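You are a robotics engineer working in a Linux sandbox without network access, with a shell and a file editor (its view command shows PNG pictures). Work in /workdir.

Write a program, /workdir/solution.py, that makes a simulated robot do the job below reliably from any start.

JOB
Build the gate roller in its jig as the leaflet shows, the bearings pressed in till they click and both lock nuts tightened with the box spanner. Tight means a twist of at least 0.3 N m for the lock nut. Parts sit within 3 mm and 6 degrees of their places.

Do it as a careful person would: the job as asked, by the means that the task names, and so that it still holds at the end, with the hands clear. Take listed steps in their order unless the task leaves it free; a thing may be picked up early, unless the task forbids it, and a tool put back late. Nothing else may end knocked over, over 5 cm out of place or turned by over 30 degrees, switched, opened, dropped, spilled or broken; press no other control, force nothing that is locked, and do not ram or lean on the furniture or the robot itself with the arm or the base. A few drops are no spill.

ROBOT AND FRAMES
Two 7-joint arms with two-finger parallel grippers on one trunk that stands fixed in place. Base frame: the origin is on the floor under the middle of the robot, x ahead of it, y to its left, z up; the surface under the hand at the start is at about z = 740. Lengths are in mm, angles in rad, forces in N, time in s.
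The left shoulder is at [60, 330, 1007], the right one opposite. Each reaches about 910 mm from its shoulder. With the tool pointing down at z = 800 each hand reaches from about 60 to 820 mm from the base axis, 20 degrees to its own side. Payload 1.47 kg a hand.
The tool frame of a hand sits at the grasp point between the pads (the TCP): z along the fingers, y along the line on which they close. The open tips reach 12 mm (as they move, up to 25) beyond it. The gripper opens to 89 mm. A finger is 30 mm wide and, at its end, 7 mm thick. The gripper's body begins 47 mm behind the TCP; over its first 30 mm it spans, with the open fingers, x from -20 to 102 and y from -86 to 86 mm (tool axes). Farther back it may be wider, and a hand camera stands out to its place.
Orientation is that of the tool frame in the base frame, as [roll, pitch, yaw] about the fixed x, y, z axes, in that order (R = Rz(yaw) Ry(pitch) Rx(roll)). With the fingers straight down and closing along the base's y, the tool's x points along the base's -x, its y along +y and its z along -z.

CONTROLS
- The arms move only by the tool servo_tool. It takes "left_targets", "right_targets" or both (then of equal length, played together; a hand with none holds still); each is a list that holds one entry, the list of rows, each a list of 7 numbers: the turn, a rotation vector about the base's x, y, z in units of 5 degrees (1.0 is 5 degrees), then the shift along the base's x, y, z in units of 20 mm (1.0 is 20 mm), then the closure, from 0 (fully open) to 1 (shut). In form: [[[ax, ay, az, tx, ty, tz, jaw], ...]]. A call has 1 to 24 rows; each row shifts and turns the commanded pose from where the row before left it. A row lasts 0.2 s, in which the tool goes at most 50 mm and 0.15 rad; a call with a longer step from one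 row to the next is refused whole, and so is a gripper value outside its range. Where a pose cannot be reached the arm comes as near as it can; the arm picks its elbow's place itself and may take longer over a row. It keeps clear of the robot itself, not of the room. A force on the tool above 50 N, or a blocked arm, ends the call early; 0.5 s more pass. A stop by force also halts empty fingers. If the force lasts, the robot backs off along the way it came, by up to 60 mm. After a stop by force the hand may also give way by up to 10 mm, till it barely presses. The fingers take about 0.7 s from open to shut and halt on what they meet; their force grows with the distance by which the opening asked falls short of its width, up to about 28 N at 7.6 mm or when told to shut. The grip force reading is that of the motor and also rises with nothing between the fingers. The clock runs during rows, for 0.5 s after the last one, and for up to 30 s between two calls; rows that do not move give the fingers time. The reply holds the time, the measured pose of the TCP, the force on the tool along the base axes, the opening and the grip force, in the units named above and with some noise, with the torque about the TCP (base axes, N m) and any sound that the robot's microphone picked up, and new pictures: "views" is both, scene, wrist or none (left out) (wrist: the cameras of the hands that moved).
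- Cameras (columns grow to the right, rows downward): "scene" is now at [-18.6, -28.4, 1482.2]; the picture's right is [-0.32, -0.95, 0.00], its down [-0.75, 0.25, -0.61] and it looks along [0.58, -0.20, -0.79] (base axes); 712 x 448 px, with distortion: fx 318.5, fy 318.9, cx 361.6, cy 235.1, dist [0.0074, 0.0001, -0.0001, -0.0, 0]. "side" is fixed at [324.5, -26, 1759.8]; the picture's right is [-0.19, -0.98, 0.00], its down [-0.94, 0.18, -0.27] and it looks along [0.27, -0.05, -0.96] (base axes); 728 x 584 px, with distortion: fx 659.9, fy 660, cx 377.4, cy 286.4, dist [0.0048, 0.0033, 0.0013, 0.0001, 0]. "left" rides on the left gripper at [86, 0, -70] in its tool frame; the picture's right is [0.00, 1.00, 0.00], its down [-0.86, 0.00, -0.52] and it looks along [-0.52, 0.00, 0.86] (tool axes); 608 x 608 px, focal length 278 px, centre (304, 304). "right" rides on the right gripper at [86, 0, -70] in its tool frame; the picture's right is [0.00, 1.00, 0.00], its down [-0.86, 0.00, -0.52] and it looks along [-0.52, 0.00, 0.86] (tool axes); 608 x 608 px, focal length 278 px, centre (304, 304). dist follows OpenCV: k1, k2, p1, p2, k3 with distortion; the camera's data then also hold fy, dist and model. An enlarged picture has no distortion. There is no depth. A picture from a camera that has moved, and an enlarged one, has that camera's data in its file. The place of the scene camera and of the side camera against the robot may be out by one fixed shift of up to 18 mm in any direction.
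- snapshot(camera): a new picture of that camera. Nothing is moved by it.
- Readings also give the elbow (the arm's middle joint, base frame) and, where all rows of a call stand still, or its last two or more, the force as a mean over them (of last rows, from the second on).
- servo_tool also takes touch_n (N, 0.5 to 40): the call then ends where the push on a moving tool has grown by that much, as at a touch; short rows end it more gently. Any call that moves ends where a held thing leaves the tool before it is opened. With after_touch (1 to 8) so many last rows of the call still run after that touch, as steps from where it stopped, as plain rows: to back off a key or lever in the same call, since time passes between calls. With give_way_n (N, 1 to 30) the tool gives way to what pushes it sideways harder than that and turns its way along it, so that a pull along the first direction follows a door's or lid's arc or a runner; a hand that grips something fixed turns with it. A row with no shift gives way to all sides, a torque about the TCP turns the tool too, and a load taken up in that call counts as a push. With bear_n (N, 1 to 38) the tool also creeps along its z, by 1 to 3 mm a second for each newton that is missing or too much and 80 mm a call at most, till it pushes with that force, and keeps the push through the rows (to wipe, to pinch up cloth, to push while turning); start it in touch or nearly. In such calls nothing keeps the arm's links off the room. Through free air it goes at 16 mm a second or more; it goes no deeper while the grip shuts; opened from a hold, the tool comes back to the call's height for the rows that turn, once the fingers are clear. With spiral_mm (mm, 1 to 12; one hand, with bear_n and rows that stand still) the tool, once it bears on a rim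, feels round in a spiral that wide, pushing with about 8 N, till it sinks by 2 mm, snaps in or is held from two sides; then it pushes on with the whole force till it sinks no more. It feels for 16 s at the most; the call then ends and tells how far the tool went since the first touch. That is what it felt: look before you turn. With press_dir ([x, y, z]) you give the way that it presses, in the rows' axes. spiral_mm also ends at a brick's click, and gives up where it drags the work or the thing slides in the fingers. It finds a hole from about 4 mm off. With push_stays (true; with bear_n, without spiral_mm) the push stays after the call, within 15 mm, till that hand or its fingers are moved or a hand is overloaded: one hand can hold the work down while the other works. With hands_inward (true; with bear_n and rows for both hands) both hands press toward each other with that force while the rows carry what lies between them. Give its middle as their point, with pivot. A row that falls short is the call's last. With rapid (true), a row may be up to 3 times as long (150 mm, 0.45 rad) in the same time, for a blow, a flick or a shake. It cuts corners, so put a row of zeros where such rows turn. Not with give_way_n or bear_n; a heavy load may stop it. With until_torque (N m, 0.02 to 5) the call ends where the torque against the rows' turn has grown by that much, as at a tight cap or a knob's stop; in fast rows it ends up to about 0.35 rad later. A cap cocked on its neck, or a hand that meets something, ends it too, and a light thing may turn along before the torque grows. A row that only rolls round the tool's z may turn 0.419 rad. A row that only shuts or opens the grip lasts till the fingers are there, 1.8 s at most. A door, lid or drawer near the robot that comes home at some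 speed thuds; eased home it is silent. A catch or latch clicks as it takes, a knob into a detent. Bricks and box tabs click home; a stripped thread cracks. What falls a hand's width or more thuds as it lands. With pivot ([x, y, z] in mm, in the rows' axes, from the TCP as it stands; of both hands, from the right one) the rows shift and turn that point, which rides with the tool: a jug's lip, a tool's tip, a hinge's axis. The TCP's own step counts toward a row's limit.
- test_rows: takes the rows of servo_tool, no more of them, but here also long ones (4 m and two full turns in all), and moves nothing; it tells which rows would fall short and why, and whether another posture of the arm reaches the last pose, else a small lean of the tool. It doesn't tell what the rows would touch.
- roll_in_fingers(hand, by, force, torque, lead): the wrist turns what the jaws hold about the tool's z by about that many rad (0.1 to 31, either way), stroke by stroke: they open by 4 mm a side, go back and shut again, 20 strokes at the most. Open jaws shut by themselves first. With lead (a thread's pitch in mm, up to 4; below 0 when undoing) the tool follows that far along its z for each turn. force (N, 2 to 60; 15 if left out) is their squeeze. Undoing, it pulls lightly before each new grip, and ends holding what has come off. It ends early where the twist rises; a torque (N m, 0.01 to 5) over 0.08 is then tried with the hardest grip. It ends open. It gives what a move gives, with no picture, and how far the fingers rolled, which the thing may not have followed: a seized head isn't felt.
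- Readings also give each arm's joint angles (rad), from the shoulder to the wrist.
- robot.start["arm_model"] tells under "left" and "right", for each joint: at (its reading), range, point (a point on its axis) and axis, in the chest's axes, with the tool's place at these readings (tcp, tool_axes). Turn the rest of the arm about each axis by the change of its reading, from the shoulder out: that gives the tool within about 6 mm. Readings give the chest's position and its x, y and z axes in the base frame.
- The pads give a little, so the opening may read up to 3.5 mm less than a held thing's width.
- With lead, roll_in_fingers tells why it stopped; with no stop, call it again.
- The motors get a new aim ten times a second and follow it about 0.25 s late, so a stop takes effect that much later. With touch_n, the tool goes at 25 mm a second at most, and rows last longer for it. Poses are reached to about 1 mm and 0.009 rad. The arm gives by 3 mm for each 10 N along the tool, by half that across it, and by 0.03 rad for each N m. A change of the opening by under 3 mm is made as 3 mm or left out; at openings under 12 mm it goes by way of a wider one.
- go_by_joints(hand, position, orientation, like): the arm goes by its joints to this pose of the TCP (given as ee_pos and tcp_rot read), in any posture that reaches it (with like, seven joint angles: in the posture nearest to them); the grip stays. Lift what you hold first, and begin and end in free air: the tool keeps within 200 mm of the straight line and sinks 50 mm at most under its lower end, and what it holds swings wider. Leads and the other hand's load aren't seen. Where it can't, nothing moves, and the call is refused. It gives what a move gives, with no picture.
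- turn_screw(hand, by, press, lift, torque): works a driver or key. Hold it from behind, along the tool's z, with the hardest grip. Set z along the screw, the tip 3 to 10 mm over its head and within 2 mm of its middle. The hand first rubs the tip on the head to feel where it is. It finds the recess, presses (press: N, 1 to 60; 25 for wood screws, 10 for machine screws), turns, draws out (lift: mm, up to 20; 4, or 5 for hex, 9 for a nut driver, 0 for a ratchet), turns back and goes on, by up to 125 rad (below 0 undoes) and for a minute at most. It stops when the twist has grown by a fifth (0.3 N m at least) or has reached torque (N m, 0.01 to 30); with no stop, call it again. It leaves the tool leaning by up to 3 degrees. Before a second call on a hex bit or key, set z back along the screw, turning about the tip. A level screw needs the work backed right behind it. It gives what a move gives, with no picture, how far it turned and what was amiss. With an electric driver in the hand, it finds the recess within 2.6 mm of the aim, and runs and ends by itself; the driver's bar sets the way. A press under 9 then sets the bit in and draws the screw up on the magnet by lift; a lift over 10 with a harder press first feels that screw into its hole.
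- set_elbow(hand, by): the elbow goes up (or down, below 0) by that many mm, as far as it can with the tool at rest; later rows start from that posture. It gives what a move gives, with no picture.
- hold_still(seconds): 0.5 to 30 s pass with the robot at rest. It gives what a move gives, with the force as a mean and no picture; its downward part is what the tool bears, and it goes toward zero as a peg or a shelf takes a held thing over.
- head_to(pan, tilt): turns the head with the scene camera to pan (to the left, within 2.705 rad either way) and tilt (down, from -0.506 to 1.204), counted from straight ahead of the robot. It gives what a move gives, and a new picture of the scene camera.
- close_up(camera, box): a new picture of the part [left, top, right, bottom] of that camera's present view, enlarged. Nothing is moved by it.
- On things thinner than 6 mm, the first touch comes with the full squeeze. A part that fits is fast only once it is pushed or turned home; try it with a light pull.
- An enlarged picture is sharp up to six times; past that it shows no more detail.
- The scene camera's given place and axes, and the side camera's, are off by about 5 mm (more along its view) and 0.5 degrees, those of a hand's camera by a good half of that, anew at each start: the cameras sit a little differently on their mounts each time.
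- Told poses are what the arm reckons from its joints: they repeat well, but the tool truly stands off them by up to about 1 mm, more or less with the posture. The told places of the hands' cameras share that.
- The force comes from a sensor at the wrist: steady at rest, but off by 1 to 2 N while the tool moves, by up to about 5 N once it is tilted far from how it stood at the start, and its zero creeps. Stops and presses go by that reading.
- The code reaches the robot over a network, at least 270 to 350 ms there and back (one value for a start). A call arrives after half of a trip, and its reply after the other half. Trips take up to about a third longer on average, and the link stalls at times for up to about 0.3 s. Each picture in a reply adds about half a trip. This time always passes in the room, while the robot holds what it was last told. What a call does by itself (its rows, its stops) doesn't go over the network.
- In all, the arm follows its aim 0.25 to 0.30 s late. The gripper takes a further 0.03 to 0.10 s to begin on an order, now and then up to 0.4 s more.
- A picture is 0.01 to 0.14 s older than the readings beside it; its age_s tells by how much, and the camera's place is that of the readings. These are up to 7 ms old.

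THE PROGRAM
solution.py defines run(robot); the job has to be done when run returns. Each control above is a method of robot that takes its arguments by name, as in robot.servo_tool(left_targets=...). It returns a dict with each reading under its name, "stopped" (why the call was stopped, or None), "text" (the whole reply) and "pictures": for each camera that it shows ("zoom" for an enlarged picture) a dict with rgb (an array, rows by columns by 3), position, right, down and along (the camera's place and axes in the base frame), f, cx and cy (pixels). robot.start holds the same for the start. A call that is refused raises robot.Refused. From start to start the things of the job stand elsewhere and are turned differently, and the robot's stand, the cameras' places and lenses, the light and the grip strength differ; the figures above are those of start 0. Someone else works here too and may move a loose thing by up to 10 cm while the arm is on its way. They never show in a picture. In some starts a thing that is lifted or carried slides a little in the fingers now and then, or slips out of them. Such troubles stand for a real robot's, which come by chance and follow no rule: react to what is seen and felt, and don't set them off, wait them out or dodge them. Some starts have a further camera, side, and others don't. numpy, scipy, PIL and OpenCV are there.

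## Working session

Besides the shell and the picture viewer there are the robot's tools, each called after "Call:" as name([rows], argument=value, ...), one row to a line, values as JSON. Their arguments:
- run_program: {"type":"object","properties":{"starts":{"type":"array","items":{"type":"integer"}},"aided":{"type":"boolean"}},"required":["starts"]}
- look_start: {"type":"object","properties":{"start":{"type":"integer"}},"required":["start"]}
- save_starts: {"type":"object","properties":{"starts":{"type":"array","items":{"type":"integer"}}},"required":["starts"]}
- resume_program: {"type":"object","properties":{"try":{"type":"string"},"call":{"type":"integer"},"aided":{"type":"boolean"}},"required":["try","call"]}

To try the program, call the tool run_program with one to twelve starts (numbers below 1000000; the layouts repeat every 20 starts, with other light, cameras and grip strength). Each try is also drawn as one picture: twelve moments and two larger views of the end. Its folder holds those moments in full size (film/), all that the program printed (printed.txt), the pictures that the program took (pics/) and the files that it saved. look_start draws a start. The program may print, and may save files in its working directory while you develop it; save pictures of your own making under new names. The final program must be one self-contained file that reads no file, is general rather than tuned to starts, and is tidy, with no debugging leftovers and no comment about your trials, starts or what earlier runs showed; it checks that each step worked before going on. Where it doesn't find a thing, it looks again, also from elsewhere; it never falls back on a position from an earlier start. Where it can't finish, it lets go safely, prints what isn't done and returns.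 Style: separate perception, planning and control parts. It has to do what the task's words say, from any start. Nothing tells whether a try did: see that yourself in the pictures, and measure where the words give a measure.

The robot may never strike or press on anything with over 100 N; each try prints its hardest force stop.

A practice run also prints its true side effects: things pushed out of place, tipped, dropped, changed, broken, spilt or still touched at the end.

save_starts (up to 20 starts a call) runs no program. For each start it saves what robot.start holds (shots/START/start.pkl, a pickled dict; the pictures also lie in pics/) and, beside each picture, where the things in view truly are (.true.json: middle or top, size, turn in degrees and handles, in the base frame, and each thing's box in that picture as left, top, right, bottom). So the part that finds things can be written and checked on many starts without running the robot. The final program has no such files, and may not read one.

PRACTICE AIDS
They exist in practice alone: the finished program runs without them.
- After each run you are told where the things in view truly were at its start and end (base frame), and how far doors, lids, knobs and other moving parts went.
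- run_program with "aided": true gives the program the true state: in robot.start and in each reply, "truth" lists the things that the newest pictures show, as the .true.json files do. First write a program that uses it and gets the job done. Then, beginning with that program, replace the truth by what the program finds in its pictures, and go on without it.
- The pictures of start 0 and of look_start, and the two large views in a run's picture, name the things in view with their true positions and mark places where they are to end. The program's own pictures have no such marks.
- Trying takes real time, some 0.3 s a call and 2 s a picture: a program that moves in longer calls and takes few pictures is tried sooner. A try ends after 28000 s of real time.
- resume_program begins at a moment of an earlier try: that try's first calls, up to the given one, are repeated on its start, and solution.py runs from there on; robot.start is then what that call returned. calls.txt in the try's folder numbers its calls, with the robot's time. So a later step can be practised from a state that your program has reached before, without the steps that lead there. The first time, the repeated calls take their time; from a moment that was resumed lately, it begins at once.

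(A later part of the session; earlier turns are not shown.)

```bash
cd /workdir && cat src/b_view.py src/c_find.py
```

```text
# =============================================================================
# Perception
# =============================================================================


def ramp(values, low, high):
    return np.clip((values - low) / (high - low), 0, 1)


class Optics:
    """What is learnt about a hand camera: how it sits on its mount, and how it shows the bench's wood."""

    def __init__(self, mount=Pose(), wood=(115.0, 100.0, 75.0)):
        self.mount, self.wood = mount, np.array(wood, np.float32)


class View:
    """A picture of a hand camera, with the poses of camera and tool."""

    def __init__(self, picture, optics, opening):
        left, _, right = np.linalg.svd(np.array([picture["right"], picture["down"], picture["along"]]).T)
        self.told = Pose(picture["position"], left @ right)
        self.tool = self.told * HAND_CAMERA.inverse()
        self.optics, self.opening = optics, opening
        self.rgb = np.ascontiguousarray(picture["rgb"], dtype=np.uint8)
        self.focal = float(picture["f"])
        self.centre = np.array([picture["cx"], picture["cy"]], float) - 0.5

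    @property
    def camera(self):
        return self.told * self.optics.mount

    def project(self, points):
        local = self.camera.inverse()(points)
        return local[..., :2] / np.maximum(local[..., 2:], 1.0) * self.focal + self.centre

    def rays(self, pixels):
        """Directions of pixels in the camera's own axes."""
        flat = (np.asarray(pixels, float) - self.centre) / self.focal
        return np.concatenate([flat, np.ones_like(flat[..., :1])], axis=-1)

    def on_level(self, pixels, z):
        return meet_level(self.camera, self.rays(pixels), z)

    def foot(self, z):
        """The middle of what the view shows well at this level."""
        return (self.on_level(self.centre, z) + [*self.camera.p[:2], z]) / 2

    def shows(self, points, margin=2):
        pixels = self.project(points)
        size = np.array(self.rgb.shape[1::-1])
        return np.all((pixels >= margin) & (pixels < size - margin), axis=-1)

    def scale(self, point):
        """Pixels for each mm at a point."""
        return self.focal / max(1.0, self.camera.inverse()(point)[2])

    def tones(self):
        """Smoothed logarithm of the picture, in which an edge is as strong in dim light as in bright."""
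        return np.log(cv2.GaussianBlur(self.rgb.astype(np.float32), (0, 0), 0.8) + 15)

    def cues(self):
        """How well each pixel fits each material, from 0 to 1, judged against the bench's colour."""
        smooth = cv2.GaussianBlur(self.rgb.astype(np.float32), (0, 0), 0.6 if self.focal < 400 else 1.3)
        red, green, blue = np.moveaxis(np.log((smooth + 4) / (self.optics.wood + 4)), 2, 0)
        warm, cold = red - green, blue - green
        cues = {"red": ramp(warm, 0.18, 0.36),
                "green": ramp(-warm, 0.16, 0.26) * ramp(-warm - cold, 0.06, 0.18),
                "blue": ramp(cold, 0.32, 0.46)}
        cues["steel"] = ramp(cold - warm, 0.12, 0.24) * (1 - cues["green"]) * (1 - ramp(cold, 0.42, 0.55))
        cues["brass"] = np.maximum(ramp(-cold, 0.1, 0.22) * (1 - cues["red"]) * (1 - cues["green"]),
                                   ramp(smooth[..., 0], 235, 250) * ramp(smooth[..., 0] - smooth[..., 2], 8, 30))
        cues["paper"] = ramp(cold - warm, 0.08, 0.14) * ramp(green, 0.1, 0.25) * (1 - cues["green"])
        return cues

    def free_of_gripper(self):
        mask = np.ones(self.rgb.shape[:2], np.uint8)
        for low, high in gripper_boxes(self.opening):
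            corners = self.tool(list(itertools.product(*zip(low - 1, high + 1))))
            cv2.fillConvexPoly(mask, cv2.convexHull(np.clip(self.project(corners), -3e4, 3e4).astype(np.int32)), 0)
        return mask

    def free_of(self, leaflet):
        """Where the picture shows neither the gripper nor the leaflet, whose drawings look like the parts."""
        mask = self.free_of_gripper.copy()
        if leaflet is not None:
            sheet = leaflet.pose([[x, 0.6 * z, z] for x in np.linspace(-218, 218, 9) for z in range(0, 280, 15)])
            sheet = sheet[self.camera.inverse()(sheet)[:, 2] > 15]
            if len(sheet) > 2:
                cv2.fillConvexPoly(mask, cv2.convexHull(np.clip(self.project(sheet), -3e4, 3e4).astype(np.int32)), 0)
        return mask


def meet_level(camera, rays, z):
    directions = rays @ camera.R.T
    return camera.p + directions * ((z - camera.p[2]) / directions[..., 2:])


class Grid:
    """Square cells on the x-y plane of a frame: columns run along x, rows along y."""

    def __init__(self, frame, half, step):
        self.frame, self.step = frame, step
        self.middle = np.round(np.broadcast_to(half, 2) / step).astype(int)
        self.size = tuple((2 * self.middle + 1).tolist())

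    def point(self, cells):
        flat = (np.asarray(cells, float) - self.middle) * self.step
        return self.frame(np.concatenate([flat, np.zeros_like(flat[..., :1])], axis=-1))

    def redraw(self, view, image):
        """An image that goes with a view, as it would look from straight over the grid."""
        shrink = view.focal / np.linalg.norm(view.camera.p - self.frame.p) * self.step
        if shrink > 1.5:
            image = cv2.GaussianBlur(image, (0, 0), 0.35 * shrink)
        origin, column, row = view.camera.inverse()(self.point([[0, 0], [1, 0], [0, 1]]))
        lens = np.array([[view.focal, 0, view.centre[0]], [0, view.focal, view.centre[1]], [0, 0, 1]])
        return cv2.warpPerspective(image, lens @ np.column_stack([column - origin, row - origin, origin]), self.size,
                                   flags=cv2.INTER_LINEAR | cv2.WARP_INVERSE_MAP)


def calibrate_mount(views):
    """How a hand camera sits on its mount, from overlapping views of the bench's grain.

    Gives the correction and the mismatch that is left, in mm.
    """
    sift = cv2.SIFT_create(nfeatures=4000, contrastThreshold=0.008)
    features = []
    for view in views:
        grid = Grid(Pose(view.foot(BENCH_Z)), 300, 0.8)
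        grey = cv2.convertScaleAbs(cv2.cvtColor(view.rgb, cv2.COLOR_RGB2GRAY), alpha=110 / float(view.optics.wood[1]))
        keys, descriptors = sift.detectAndCompute(grid.redraw(view, grey), grid.redraw(view, view.free_of_gripper))
        if len(keys) < 20:
            continue
        points = grid.point(np.array([key.pt for key in keys]) - 0.25)
        features.append((view, points, view.rays(view.project(points)), descriptors))
    pairs = []
    for (a, points_a, rays_a, marks_a), (b, points_b, rays_b, marks_b) in itertools.combinations(features, 2):
        matches = [(m.queryIdx, m.trainIdx) for m, second in cv2.BFMatcher().knnMatch(marks_a, marks_b, 2)
                   if m.distance < 0.75 * second.distance
                   and flat_distance(points_a[m.queryIdx], points_b[m.trainIdx]) < 35]
        if len(matches) >= 15:
            i, j = np.array(matches).T
            pairs.append((a, rays_a[i], b, rays_b[j]))
    if len(pairs) < len(views):
        return Pose(), np.inf
    spots = {view: next(i for i, other in enumerate(views) if np.linalg.norm(other.tool.p - view.tool.p) < 10) for view in views}

    def mount(x):
        return Pose(x[:3], turn(x[3:6] / 1000))

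    def mismatch(x):
        """The arm stands off its told pose by a little at each spot; the rest of x holds these shifts and turns."""
        cameras = {}
        for view, spot in spots.items():
            off = x[6:].reshape(-1, 6)[spot]
            cameras[view] = Pose(view.tool.p + off[:3], turn(off[3:] / 500) @ view.tool.R) * HAND_CAMERA * mount(x)
        gaps = [meet_level(cameras[a], rays_a, BENCH_Z) - meet_level(cameras[b], rays_b, BENCH_Z) for a, rays_a, b, rays_b in pairs]
        return np.concatenate(gaps)[:, :2].ravel()

    def softened(x, spread):
        gaps = mismatch(x)
        return np.concatenate([gaps / (1 + (gaps / spread) ** 2) ** 0.4, 1.5 * x[6:]])

    x = np.zeros(6 + 6 * len(views))
    for spread in (3.0, 0.5):
        x = least_squares(softened, x, args=(spread,), max_nfev=15).x
    return mount(x), float(np.median(np.abs(mismatch(x))))


class Fit:
    """A part's pose, and how well each of its edges that shows was met (0 to 1)."""

    def __init__(self, pose, support=np.zeros(0), groups=np.zeros(0, str)):
        self.pose, self.support, self.groups = pose, support, groups

    def score(self, *groups):
        support = self.support[np.isin(self.groups, groups)] if groups else self.support
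        return float(support.sum() / max(len(support), 12))


def edge_candidates(view, edges, pose, doubt, least_reach, cue, keep=6):
    """Looks across each model edge for edges of the picture.

    Gives, in mm across the edge: how each point moves with the pose's six
    numbers, and the candidates' offsets; then their strengths and the groups.
    """
    shown = edges.shown_to(pose.inverse()(view.camera.p)) & view.shows(pose(edges.points))
    shown[shown] = ~behind_gripper(view.tool, view.camera.p, view.opening, pose(edges.points[shown]))
    if not shown.any():
        return np.zeros((0, 6)), np.zeros((0, keep)), np.zeros((0, keep)), edges.groups[shown]
    points, scale = pose(edges.points[shown]), view.scale(pose(edges.points[shown].mean(axis=0)))
    pixels = view.project(points)
    along = view.project(points + 0.01 * edges.tangents[shown] @ pose.R.T) - pixels
    across = along[:, ::-1] * [1, -1] / (np.linalg.norm(along, axis=1, keepdims=True) + 1e-12)
    slopes = np.column_stack([np.sum((view.project(points + 0.01 * axis) - pixels) * across, axis=1)
                              for axis in pose.R.T]) / (0.01 * scale)
    motion = np.hstack([slopes, np.cross(edges.points[shown], slopes)])

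    span = min(int(max(least_reach, 2.5 * spread_of(motion, doubt)) * scale), 150) + keep
    lines = (pixels[:, None] + np.arange(-span, span + 1)[:, None] * across[:, None]).astype(np.float32)
    image = view.tones if cue is None else cv2.GaussianBlur(view.cues[cue], (0, 0), 1.5)
    profile = np.mean([cv2.remap(image, lines + (across[:, None, ::-1] * [side, -side]).astype(np.float32), None,
                                 cv2.INTER_LINEAR, borderMode=cv2.BORDER_REPLICATE) for side in (-1.5, 0, 1.5)], axis=0)
    change = np.linalg.norm(np.atleast_3d(profile[:, 2:] - profile[:, :-2]), axis=2)
    before, here, after = change[:, :-2], change[:, 1:-1], change[:, 2:]
    strength = np.where((here >= before) & (here > after), here ** 2 / (here ** 2 + 0.09 ** 2), 0.0)
    offsets = np.arange(2 - span, span - 1) + np.clip((after - before) / np.maximum(2 * (2 * here - before - after), 1e-9), -1, 1)
    best = np.argsort(-strength * np.exp(-0.5 * (offsets / span) ** 2), axis=1)[:, :keep]
    return (motion, np.take_along_axis(offsets, best, 1) / scale, np.take_along_axis(strength, best, 1),
            edges.groups[shown])


def spread_of(motion, doubt):
    """How far the edges may lie from where a doubtful pose puts them."""
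    return float(np.percentile(np.linalg.norm(motion * doubt, axis=1), 75))


def fit_edges(views, edges, pose, doubt, cue=None, starts=80):
    """Moves a model from a guessed pose onto the edges that the views show.

    doubt tells how far the guess may be off: along the model's x, y, z, and about them.
    With a cue, only that material's borders count as edges.
    """
    doubt = np.maximum(np.array(doubt, float), 1e-5)
    fine = max(0.15 if len(views) == 1 else 0.22, 0.8 / max(view.scale(pose.p) for view in views)) * (1 if cue is None else 2)
    chance = np.random.default_rng(0)
    moved, support, groups = np.zeros(6), np.zeros(0), np.zeros(0, str)
    for share in (1.0, 0.4, 0.1):
        found = [edge_candidates(view, edges, pose, doubt * share, 4 * fine, cue) for view in views]
        motion, offsets, strength, groups = (np.concatenate(each) for each in zip(*found))
        if len(motion) < 8:
            return Fit(pose)
        changes = chance.normal(size=(max(1, int(starts * share)), 6)) * doubt * share
        changes[0] = 0
        for blur in np.geomspace(max(fine, 0.4 * spread_of(motion, doubt * share)), fine, 10).tolist() + [fine] * 2:
            pull = strength * np.exp(-0.5 * ((offsets - (changes @ motion.T)[..., None]) / blur) ** 2)
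            targets, weights = offsets[np.arange(len(offsets)), pull.argmax(axis=2)], pull.max(axis=2)
            leash = (2 * blur / doubt) ** 2
            weighted = motion.T * weights[:, None]
            changes = np.linalg.solve(weighted @ motion + np.diag(leash),
                                      weighted @ targets[..., None] - (leash * moved)[:, None])[..., 0]
        winner = np.argmax(weights.mean(axis=1) - 0.004 * (((changes + moved) / doubt) ** 2).sum(axis=1))
        pose = pose * Pose(changes[winner, :3], turn(changes[winner, 3:]))
        moved, support = moved + changes[winner], weights[winner]
    return Fit(pose, support, groups)


def wood_colour(views):
    return np.median(np.concatenate([view.rgb[:330:6, ::6].reshape(-1, 3) for view in views]), axis=0).astype(np.float32)


def cue_map(views, colour, grid, leaflet):
    """A material's cue on a grid, as a mean over the views in which those from straight above count most."""
    total, weight = np.zeros(grid.size[::-1], np.float32), np.full(grid.size[::-1], 1e-3, np.float32)
    for view in views:
        rows, columns = view.rgb.shape[:2]
        rays = view.rays(np.dstack(np.meshgrid(np.linspace(0, columns, 16), np.linspace(0, rows, 16))))
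        steepness = np.maximum(0, -(rays @ view.camera.R[2]) / np.linalg.norm(rays, axis=2))
        worth = cv2.resize(steepness.astype(np.float32) ** 8, (columns, rows)) * view.free_of(leaflet)
        both = grid.redraw(view, np.dstack([view.cues[colour] * worth, worth]))
        total += both[..., 0]
        weight += both[..., 1]
    return total / weight


def pattern(kind, yaw, step):
    """A filter that gives 1 where a cue fills a kind's marks and none of its blanks."""
    size = int(max(np.hypot(abs(x) + a, abs(y) + b) + outer for x, y, a, b, _, outer in kind.blanks) / step) + 1
    columns, rows = np.meshgrid(*[np.arange(-size, size + 1, dtype=np.float32) * step] * 2)
    xs, ys = columns * np.cos(yaw) + rows * np.sin(yaw), rows * np.cos(yaw) - columns * np.sin(yaw)

    def spread(patches):
        inside = np.zeros(xs.shape, np.float32)
        for x, y, half_x, half_y, inner, outer in patches:
            away = np.hypot(np.maximum(abs(xs - x) - half_x, 0), np.maximum(abs(ys - y) - half_y, 0))
            inside += (away >= inner) & (away <= outer)
        return inside / inside.sum()

    return spread(kind.marks) - spread(kind.blanks)


def match(kind, views, centre, half, leaflet=None, least=0.3, most=8, step=None):
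    """Places round a centre, at its height, where a kind's colour pattern shows; the best first."""
    step = step or float(np.clip(kind.radius / 25, 0.8, 1.8 if kind.colour == "steel" else 3.0))
    grid = Grid(Pose(centre), np.asarray(half) + min(kind.radius, 120) + 10, step)
    cue = cue_map(views, kind.colour, grid, leaflet)
    if cue.max() < least:
        return []
    best, best_yaw = np.full(cue.shape, -1, np.float32), np.zeros(cue.shape, np.float32)
    for yaw in np.arange(0, kind.period, max(2.5 / kind.radius, 0.03)) if kind.period >= np.pi else [0.0]:
        score = cv2.filter2D(cue, -1, pattern(kind, yaw, step), borderType=cv2.BORDER_CONSTANT)
        best_yaw[score > best] = yaw
        best = np.maximum(best, score)
    found = []
    while len(found) < most:
        _, score, _, cell = cv2.minMaxLoc(best)
        if score < least:
            break
        place = grid.point(cell)
        if np.all(np.abs(place - centre)[:2] <= half):
            found.append(Thing(kind, Pose.level(place, best_yaw[cell[::-1]]), score))
        cv2.circle(best, cell, int(min(1.5 * kind.radius, 40) / step), -1, -1)
    return found


def turned(pose, angle):
    """A pose turned about its own z."""
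    return pose * Pose.level((0, 0, 0), angle)


def best_fit(fits, *groups):
    return max(fits, key=lambda fit: fit.score(*groups))


def fit_ring(kind, views, guess):
    flat = fit_edges(views, kind.edges, guess, (1.2, 1.2, 1.2, 0, 0, 0))
    free = best_fit(fit_edges(views, kind.edges, start, (1.2, 1.2, 4, 0.15, 0.15, 0)) for start in (guess, flat.pose))
    fit = flat if flat.score() > free.score() - 0.06 else free
    return Thing(kind, fit.pose, fit.score())


def fit_nut(kind, views, guess, doubt=(0.8, 0.8, 2.0, 0.3, 0.3, 0.0)):
    collar = fit_edges(views, kind.edges.only("collar"), guess, doubt, starts=150)
    fit = best_fit(fit_edges(views, kind.edges, turned(collar.pose, yaw), [*np.multiply(doubt[:5], 0.3), 0.1], starts=20)
                   for yaw in np.linspace(0, kind.period, 6, endpoint=False))
    return Thing(kind, fit.pose, fit.score())


def fit_block(kind, views, guess):
    fit = best_fit(fit_edges(views, kind.edges, turned(guess, yaw) * Pose((0, y, 0)), (1.5, 1.5, 2, 0.01, 0.01, 0.05), starts=30)
                   for y in (0, -4, 4) for yaw in (0, -0.1, 0.1))

    def stem_roughness(side):
        points = fit.pose([[x, side * y, -9] for x in (-3, 0, 3) for y in np.arange(36, 52, 0.25)])
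        rows = [cv2.remap(view.tones, view.project(points).astype(np.float32).reshape(3, -1, 2), None, cv2.INTER_LINEAR)
                for view in views if view.shows(points).all()]
        return np.mean(np.abs(np.diff(rows, axis=2))) if rows else 0.0

    return Thing(kind, turned(fit.pose, np.pi * (stem_roughness(1) > stem_roughness(-1))), fit.score("holes"))


def fit_plate(kind, views, guess):
    """Either plate: its green outline first, then the studs or holes, which tell it from the other and its way round."""
    outline = kind.edges.only("outline")
    rough = fit_edges(views, outline, guess, (4, 4, 8, 0.15, 0.12, 0.06), "green")
    rough = fit_edges(views, outline, rough.pose, (1, 1, 3, 0.1, 0.04, 0.02), "green")
    groups = ("holes",) if kind is COVER else ("axles", "pins")
    fit = best_fit((fit_edges(views, kind.edges, turned(rough.pose, yaw), (0.3, 0.3, 0.6, 0.025, 0.008, 0.004))
                    for yaw in (0, np.pi)), *groups)
    return Thing(kind, fit.pose, fit.score(*groups))


def fit_spanner(kind, views, guess):
    rough = fit_edges(views, kind.edges.only("handle"), guess, (2, 2, 3, 0, 0.01, 0.04), "red")
    fit = fit_edges(views, kind.edges.only("handle"), rough.pose, (1, 1, 2, 0, 0.01, 0.02))
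    return Thing(kind, fit.pose, fit.score())


def fit_board(kind, views, guess):
    views = sorted(views, key=lambda view: flat_distance(view.camera.p, guess.p))[:4]
    fit = best_fit(fit_edges(views, kind.edges, turned(guess, yaw), (1.5, 1.5, 0.4, 0, 0, 0.015), starts=30) for yaw in (0, np.pi))
    return Thing(kind, fit.pose, fit.score())


FITTERS = {SPACER: fit_ring, BEARING: fit_ring, WHEEL: fit_ring, NUT: fit_nut, BLOCK: fit_block, PLATE: fit_plate,
           COVER: fit_plate, SPANNER: fit_spanner}
SURE = 0.36


def measure(kind, views, near, leaflet=None):
    """The exact pose of a thing that close-ups show near a point, or None."""
    guesses = []
    for z in near[2] + np.array([0, -6, 6, 12, 20, 28]):
        guesses += match(kind, views, [near[0], near[1], z], 20, leaflet, least=0.25, most=1)
    best = None
    for guess in sorted(guesses, key=lambda thing: -thing.score)[:3]:
        thing = FITTERS[kind](kind, views, guess.pose)
        if best is None or thing.score > best.score:
            best = thing
    return best if best is not None and best.score >= SURE else None



BENCH_MIDDLE, BENCH_HALF = (640.0, 0.0), (330.0, 640.0)
BOARDS = (JIG, RACK, NUT_STAND, SPANNER_STAND)
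# Kind, the height at which its top is looked for, and the least score; the most distinct kinds come first.
LOOSE_PARTS = ((SPANNER, 856, 0.7), (PLATE, 760, 0.7), (BEARING, 749, 0.42), (WHEEL, 758, 0.58),
               (BLOCK, 767, 0.6), (NUT, 764, 0.4), (SPACER, 749, 0.4))


def find_fixtures(views):
    """The leaflet and the boards, from views of the whole bench."""
    def anywhere(kind, z, leaflet, least, most):
        return match(kind, views, [*BENCH_MIDDLE, z], BENCH_HALF, leaflet, least, most)

    found = {LEAFLET: thing for thing in anywhere(LEAFLET, BENCH_Z + LEAFLET.height, None, 0.4, 1)}
    for kind in BOARDS:
        least = 0.7
        for guess in anywhere(kind, BENCH_Z + kind.height, found.get(LEAFLET), 0.3, 4):
            thing = fit_board(kind, views, guess.pose)
            if guess.score + thing.score > least:
                found[kind], least = thing, guess.score + thing.score
    return found


def find_parts(views, known, leaflet, middle=BENCH_MIDDLE, half=BENCH_HALF):
    """Roughly where loose parts lie that are not among the known things. Both plates are listed as axle plates."""
    def is_part_of(guess, thing):
        if thing.kind in BOARDS or (thing.kind in (PLATE, COVER) and guess.kind is not PLATE):
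            return False
        return thing.distance([*guess.pose.p[:2], thing.pose.p[2] - 2]) < (22 if guess.kind is PLATE is thing.kind else 3)

    found = []
    for kind, z, least in LOOSE_PARTS:
        for guess in match(kind, views, [*middle, z], half, leaflet, least):
            if not any(is_part_of(guess, thing) for thing in known + found):
                found.append(guess)
    return found


def follow(thing, views, *doubts):
    """A thing's pose from new views, close to where it was. A wider doubt counts only if it fits clearly better."""
    best = None
    for doubt in doubts:
        fit = fit_edges(views, thing.kind.edges, thing.pose, np.multiply(doubt, [1, 1, 1, 1, 1, thing.kind.period > 0]), starts=120)
        if best is None or fit.score() > best.score() + 0.04:
            best = fit
    return Thing(thing.kind, best.pose, best.score())
```

```bash
cd /workdir && cat src/e_control.py src/f_cell.py src/g_hands.py
```

```text
# =============================================================================
# Control
# =============================================================================


class Trouble(Exception):
    """A step did not work."""


class Arm:
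    """One arm with its gripper and camera; load is the thing that it holds by its grip, posed in the tool frame."""

    def __init__(self, robot, side):
        self.robot, self.side = robot, side
        self.reading = robot.start
        self.jaw = 0.0
        self.optics = Optics()
        self.grip = self.load = None

    # ----- readings

    def _read(self, name):
        return np.array(self.reading[f"{self.side}_{name}"], float)

    @property
    def pose(self):
        return Pose(self._read("ee_pos"), Rotation.from_euler("xyz", self._read("tcp_rot")).as_matrix())

    @property
    def wrist(self):
        """The wrist's turn, counted on past half a turn where the last joint has gone that far."""
        joint = SIGNS[self.side] * self._read("joint angles")[6]
        return joint + wrap(wrist_turn(self.side, self.pose) - joint)

    @property
    def opening(self):
        return float(self._read("width"))

    @property
    def force(self):
        return self._read("wrist_force")

    @property
    def torque(self):
        return self._read("wrist_torque")

    @property
    def heard(self):
        return str(self.reading.get("heard", ""))

    @property
    def held(self):
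        return Thing(self.load.kind, self.pose * self.load.pose)

    def is_shut_on(self, width):
        return -4.0 < self.opening - width < 2.0

    # ----- pictures

    def view(self):
        return View(self.robot.snapshot(camera=self.side)["pictures"][self.side], self.optics, self.opening)

    def close_up(self, points, margin):
        """An enlarged picture of some points and of a margin, in mm, round them."""
        camera = self.pose * HAND_CAMERA * self.optics.mount
        local = camera.inverse()(np.atleast_2d(points))
        local = (local[:, None] + margin * np.vstack([np.eye(3), -np.eye(3)])).reshape(-1, 3)
        pixels = local[:, :2] / np.maximum(local[:, 2:], 1.0) * HAND_FOCAL + HAND_SIZE / 2
        low, high = pixels.min(axis=0), pixels.max(axis=0)
        half = int(np.clip(max(high - low) / 2, 46, HAND_SIZE / 2 - 1))
        u, v = np.clip((low + high) / 2, half, HAND_SIZE - half).astype(int).tolist()
        reply = self.robot.close_up(camera=self.side, box=[u - half, v - half, u + half, v + half])
        return View(reply["pictures"]["zoom"], self.optics, self.opening)

    # ----- moves

    def call(self, control, **arguments):
        self.reading = getattr(self.robot, control)(**arguments)
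        return self.reading["stopped"]

    def send(self, steps, **options):
        """Plays (turn, shift) steps; gives why they were stopped, or None."""
        rows = [[*map(float, np.degrees(spin) / 5), *map(float, np.asarray(shift) / 20), self.jaw] for spin, shift in steps]
        for first in range(0, len(rows), 24):
            stopped = self.call("servo_tool", **{f"{self.side}_targets": [rows[first:first + 24]]}, **options)
            if stopped:
                return stopped
        return None

    def rest(self, rows=1, **options):
        return self.send([(np.zeros(3), np.zeros(3))] * rows, **options)

    def steps(self, legs):
        """Steps from where the tool is along straight legs, each a pose and the longest step toward it."""
        poses = [self.pose]
        for goal, pace in legs:
            poses += between(poses[-1], goal, pace)
        return [(turn_between(here.R, there.R), there.p - here.p) for here, there in zip(poses, poses[1:])]

    def move(self, *poses, pace=40.0):
        """Goes through poses in free air and checks that the last is reached."""
        for _ in range(3):
            stopped = self.send(self.steps((pose, pace) for pose in poses))
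            if stopped:
                raise Trouble(f"the {self.side} arm was stopped: {stopped}")
            poses = poses[-1:]
            if self.is_at(poses[0], 3.0, 0.03):
                return
        raise Trouble(f"the {self.side} arm does not reach {np.round(poses[0].p)}")

    def feel(self, *legs, touch):
        """Goes along legs till the tool touches something; tells whether it did."""
        return self.send(self.steps(legs), touch_n=touch) is not None

    def nudge(self, shift=(0, 0, 0), spin=0.0, rows=1, **options):
        """Shifts the arm's aim and turns it about the vertical, whether or not the tool can follow."""
        return self.send([(UP * spin / rows, np.divide(shift, rows))] * rows + [(np.zeros(3), np.zeros(3))], **options)

    def is_at(self, pose, distance, angle):
        here = self.pose
        return np.linalg.norm(here.p - pose.p) <= distance and np.linalg.norm(turn_between(here.R, pose.R)) <= angle

    def settle(self, pose, within=0.35):
        """Works off the last error. Tiny steps do not move the arm, so each goes by way of a hop."""
        for _ in range(4):
            if self.is_at(pose, 1.5, 0.007) and flat_distance(self.pose.p, pose.p) <= within:
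                return
            self.move(pose.raised(3), pose, pose, pace=6.0)

    def open_to(self, opening):
        self.jaw = float(np.clip(1 - opening / FULL_OPENING, 0, 1))
        return self.rest()


PARKED = {side: Pose([430, sign * 420, 1000], tool_axes(0)) for side, sign in SIGNS.items()}
ELBOW_UP = [0, -0.3, 0, 2.2, 0, 1.2, 0]
# The left hand's survey of the bench as x, y, z, yaw and lean; the right hand's is its mirror image.
SURVEY = ((470, 420, 950, 0, 0), (690, 400, 950, 0, 0.45), (690, 110, 950, 0, 0.45), (600, 230, 930, 0, 0),
          (500, 120, 930, -2.3, 0), (500, 120, 930, -0.2, 0), (500, 120, 930, 1.8, 0))


class Cell:
    """Both arms and the scene; one arm works at a time."""

    def __init__(self, robot):
        self.arms = {side: Arm(robot, side) for side in SIGNS}
        self.scene = Scene()

    def unfold(self):
        for side in ("right", "left"):
            self.arms[side].call("go_by_joints", hand=side, position=PARKED[side].p.tolist(),
                                 orientation=[np.pi, 0, 0], like=ELBOW_UP)

    def holder(self):
        return next((arm for arm in self.arms.values() if arm.load is not None), None)

    def travel(self, arm, goal):
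        arm.move(*route(self.scene, arm.side, arm.pose, arm.wrist, goal, arm.opening, arm.load), goal)

    def use(self, side):
        """An arm, with the other one parked out of its way."""
        for arm in self.arms.values():
            if arm.side != side and not arm.is_at(PARKED[arm.side], 30, 0.3):
                self.travel(arm, PARKED[arm.side])
        return self.arms.get(side)


class Lookout:
    """Carries the cameras to where they can see, and keeps the scene up to date."""

    def __init__(self, cell):
        self.cell, self.scene = cell, cell.scene

    @property
    def leaflet(self):
        return self.scene.fixtures.get(LEAFLET)

    def sweep(self, side):
        arm, views = self.cell.use(side), []
        for x, y, z, yaw, lean in SURVEY:
            self.cell.travel(arm, Pose([x, y * SIGNS[side], z], tool_axes(yaw * SIGNS[side], lean)))
            views.append(arm.view())
        return views

    def first_survey(self):
        views = []
        for side, arm in self.cell.arms.items():
            own = self.sweep(side)
            arm.optics.wood = wood_colour(own)
            arm.optics.mount, mismatch = calibrate_mount(own)
            say(side, HAND_CAMERA.R @ arm.optics.mount.p, mismatch)
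            views += own
        self.scene.fixtures = find_fixtures(views)
        self.scene.loose = find_parts(views, self.scene.things(), self.leaflet)
        for t in self.scene.things(): say(t)

    def look_at(self, arm, point, height, radius, sides=(0,)):
        views = []
        for aside in sides:
            pose = look_pose(self.scene, arm.side, point, height, aside)
            if pose is not None:
                self.cell.travel(arm, pose)
                views.append(arm.close_up(point, radius))
        return views

    def look_round(self, point):
        """Adds to the scene what lies near a point and is not in it yet."""
        point = np.array([point[0], point[1], BENCH_Z])
        views = self.look_at(self.cell.use(nearest_side(point)), point, 250, 200, (-70, 70))
        new = find_parts(views, self.scene.things(), self.leaflet, point[:2], (170, 170))
        say('round', new)
        self.scene.loose[:0] = new

    def look_everywhere(self):
        views = [view for side in SIGNS for view in self.sweep(side)]
        self.scene.loose = []
        self.scene.loose = find_parts(views, self.scene.things(), self.leaflet)
        say('everywhere', self.scene.loose)

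    def measure_board(self, kind, guess):
        views = self.look_at(self.cell.use(nearest_side(guess.p)), guess.p, 215, kind.radius, (-50, 50))
        self.scene.fixtures[kind] = fit_board(kind, views, guess)
        say(self.scene.fixtures[kind])
        return self.scene.fixtures[kind]

    def inspect(self, guess):
        """Takes a close look at a loose thing. What it shows takes the guess's place in the scene."""
        kind, near = guess.kind, guess.pose.p
        kinds = (PLATE, COVER) if kind in (PLATE, COVER) else (kind,)
        views = self.look_at(self.cell.use(nearest_side(near)), near, 200 if PLATE in kinds else 165, min(kind.radius, 75) + 16,
                             (-50, 50) if kind in (PLATE, COVER, NUT, SPANNER) else (0,))
        thing = max(filter(None, (measure(each, views, near, self.leaflet) for each in kinds)), key=lambda t: t.score, default=None)
        say('inspect', guess, thing)
        self.scene.loose.remove(guess)
        if thing is None or any(other.kind is thing.kind and np.linalg.norm(other.pose.p - thing.pose.p) < 7 for other in self.scene.built):
            return None
        self.scene.loose.insert(0, thing)
        return thing

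    def locate(self, kind):
        """A loose part of a kind, freshly measured: where it was, else round about there, else anywhere."""
        def guesses():
            return sorted((thing for thing in self.scene.loose if thing.kind.marks is kind.marks), key=lambda t: t.kind is not kind)

        def first_true(things):
            return next((thing for thing in map(self.inspect, things) if thing is not None and thing.kind is kind), None)

        for is_last_round in (False, True):
            for guess in guesses():
                thing = self.inspect(guess)
                if thing is None and not is_last_round:
                    known = guesses()
                    self.look_round(guess.pose.p)
                    thing = first_true([each for each in guesses() if each not in known])
                if thing is not None and thing.kind is kind:
                    return thing
            if not is_last_round:
                self.look_everywhere()
        raise Trouble(f"no {kind.name} is to be found")


class Handler:
    """Takes things, carries them and slides them into seats."""

    def __init__(self, cell):
        self.cell, self.scene = cell, cell.scene

    def pick(self, thing, grip):
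        arm = self.cell.use(grip.side)
        arm.open_to(grip.opening)
        self.cell.travel(arm, thing.pose * grip.tool.raised(30))
        seen = follow(thing, [arm.close_up(thing.pose.p, min(thing.kind.radius, 75) + 10)], (1.3, 1.3, 0, 0, 0, 0))
        say('hover', seen.score, seen.pose.p - thing.pose.p)
        if seen.score < 0.3:
            raise Trouble(f"the {thing.kind.name} is no longer where it was")
        thing.pose = seen.pose
        taking = thing.pose * grip.tool
        arm.settle(thing.pose * grip.tool.raised(30), within=0.6)
        arm.feel((thing.pose * grip.tool.raised(12), 3.0), (taking, 1.5), (taking, 1.5), touch=5)
        say('down', arm.pose.p - taking.p)
        if not arm.is_at(taking, 2.5, 0.03):
            raise Trouble(f"something is in the way at the {thing.kind.name}")
        arm.open_to(0)
        say('shut', arm.opening, arm.force)
        if not arm.is_shut_on(grip.handle.width):
            arm.open_to(grip.opening)
            raise Trouble(f"the fingers missed the {thing.kind.name}")
        arm.grip, arm.load = grip, Thing(thing.kind, arm.pose.inverse() * thing.pose)
        self.scene.loose.remove(thing)
        if arm.feel((arm.pose.raised(HOVER), 4.0), touch=11):
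            self.let_go(arm, 0.0)
            raise Trouble(f"the {thing.kind.name} did not come along")
        return arm

    def see_load(self, arm):
        """Measures how the load sits in the fingers."""
        held = arm.held
        if not arm.is_shut_on(arm.grip.handle.width):
            raise Trouble(f"the {held.kind.name} has slipped")
        marks, margin = ([[45, 0, 0], [-45, 0, 0], [0, 0, -SPANNER.height]], 14) if held.kind is SPANNER else ([0, 0, 0], min(held.kind.radius, 75) + 10)
        view = arm.close_up(held.pose(marks), margin)
        seen = follow(held, [view], (1.0, 1.0, 0.6, 0.02, 0.02, 0.015), (3.0, 3.0, 3.0, 0.1, 0.1, 0.03))
        new = view.tool.inverse() * seen.pose
        say('in hand', seen.score, new.p, new.p - arm.load.pose.p, turn_between(arm.load.pose.R, new.R), arm.opening)
        if seen.score < SURE:
            raise Trouble(f"the {held.kind.name} does not sit in the fingers as it should")
        arm.load.pose = new

    def take_aim(self, arm, seat, goal):
        """Measures the seat's anchor with the very camera, held the same way, that measures the load."""
        over = (goal * arm.load.pose.inverse()).raised(seat.depth - seat.short + AIMING_HEIGHT)
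        marks = seat.anchor.pose(seat.edges.points[::4])
        self.cell.travel(arm, sight_pose(self.scene, arm.side, over, arm.opening, arm.load, marks))
        is_long = np.ptp(marks, axis=0).max() > 30
        fit = fit_edges([arm.close_up(marks, 9)], seat.edges, seat.anchor.pose, (1.3, 1.3, 0, 0, 0, 0.008 * is_long))
        say('aim', fit.score(), fit.pose.p - seat.anchor.pose.p)
        if fit.score() < 0.3:
            raise Trouble(f"the place for the {seat.kind.name} does not show")
        goal, seat.anchor.pose = fit.pose * seat.anchor.pose.inverse() * goal, fit.pose
        return goal

    def slide_in(self, arm, seat, goal, beyond=2.0):
        """Brings the load down to its goal in a seat; gives how far short of it the load has stopped."""
        if seat.edges is not None:
            goal = self.take_aim(arm, seat, goal)
        depth = seat.depth - seat.short
        self.cell.travel(arm, (goal * arm.load.pose.inverse()).raised(depth + AIMING_HEIGHT))
        self.see_load(arm)
        home = goal * arm.load.pose.inverse()
        arm.move(home.raised(depth + 4), home.raised(depth + 4), pace=6.0)
        arm.settle(home.raised(depth + 4))

        def gap():
            return arm.pose.p[2] - home.p[2]

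        for touch in (6, 9, 9, 12):
            arm.feel(*((home.raised(height), pace) for height, pace in ((depth - 4, 1.0), (3, 3.0), (-beyond, 1.0))
                       if -beyond <= height < gap()), touch=touch)
            say('slide', arm.pose.p - home.p, depth, arm.force)
            if gap() < 2.0 or not arm.is_shut_on(arm.grip.handle.width):
                break
            if touch > 6 and gap() > depth - 3:
                arm.rest(3, bear_n=8, spiral_mm=3, press_dir=[0, 0, -1])
                say('spiral', arm.pose.p - home.p, arm.force)
                home = Pose([*arm.pose.p[:2], home.p[2]], home.R)
        return gap()

    def let_go(self, arm, rise):
        """Opens the fingers and draws them up; the load becomes a loose thing again."""
        thing = arm.held
        arm.open_to(arm.grip.handle.width + 6)
        arm.grip = arm.load = None
        self.scene.loose.insert(0, thing)
        arm.move(drawn_in(arm.side, arm.pose.raised(rise)), pace=10.0)
        return thing

    def put(self, arm, seat, goal):
        gap = self.slide_in(arm, seat, goal)
        if gap > max(2.5, seat.depth - seat.short - 3):
            raise Trouble(f"the {seat.kind.name} does not go into its place")
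        return self.let_go(arm, max(seat.depth - seat.short, 10) + AIMING_HEIGHT - gap)

    def resting_place(self, thing):
        spot = free_spot(self.scene, thing, self.scene.fixtures[JIG].pose.p)
        return Seat(thing.kind, None, Pose(spot), 4.0, 0.0)

    def set_aside(self, arm):
        """Sets the load down on a bare part of the bench."""
        seat = self.resting_place(arm.held)
        home = min((goal * arm.load.pose.inverse() for goal in same_poses(seat.pose, 0)), key=lambda pose: awkwardness(arm.side, pose))
        self.cell.travel(arm, home.raised(20))
        arm.feel((home.raised(-2), 1.5), touch=6)
        self.let_go(arm, HOVER)

    def recover(self):
        """After a step has failed: both hands end free and empty."""
        for arm in self.cell.arms.values():
            if arm.load is not None and arm.opening < 3.0:
                lost, arm.grip, arm.load = arm.held, None, None
                self.scene.loose.insert(0, Thing(lost.kind, Pose([*lost.pose.p[:2], BENCH_Z + lost.kind.height], lost.pose.R)))
            if not arm.is_at(PARKED[arm.side], 30, 0.3):
                arm.feel((drawn_in(arm.side, arm.pose.raised(30)), 5.0), touch=14)
            if arm.load is not None:
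                self.set_aside(arm)
```

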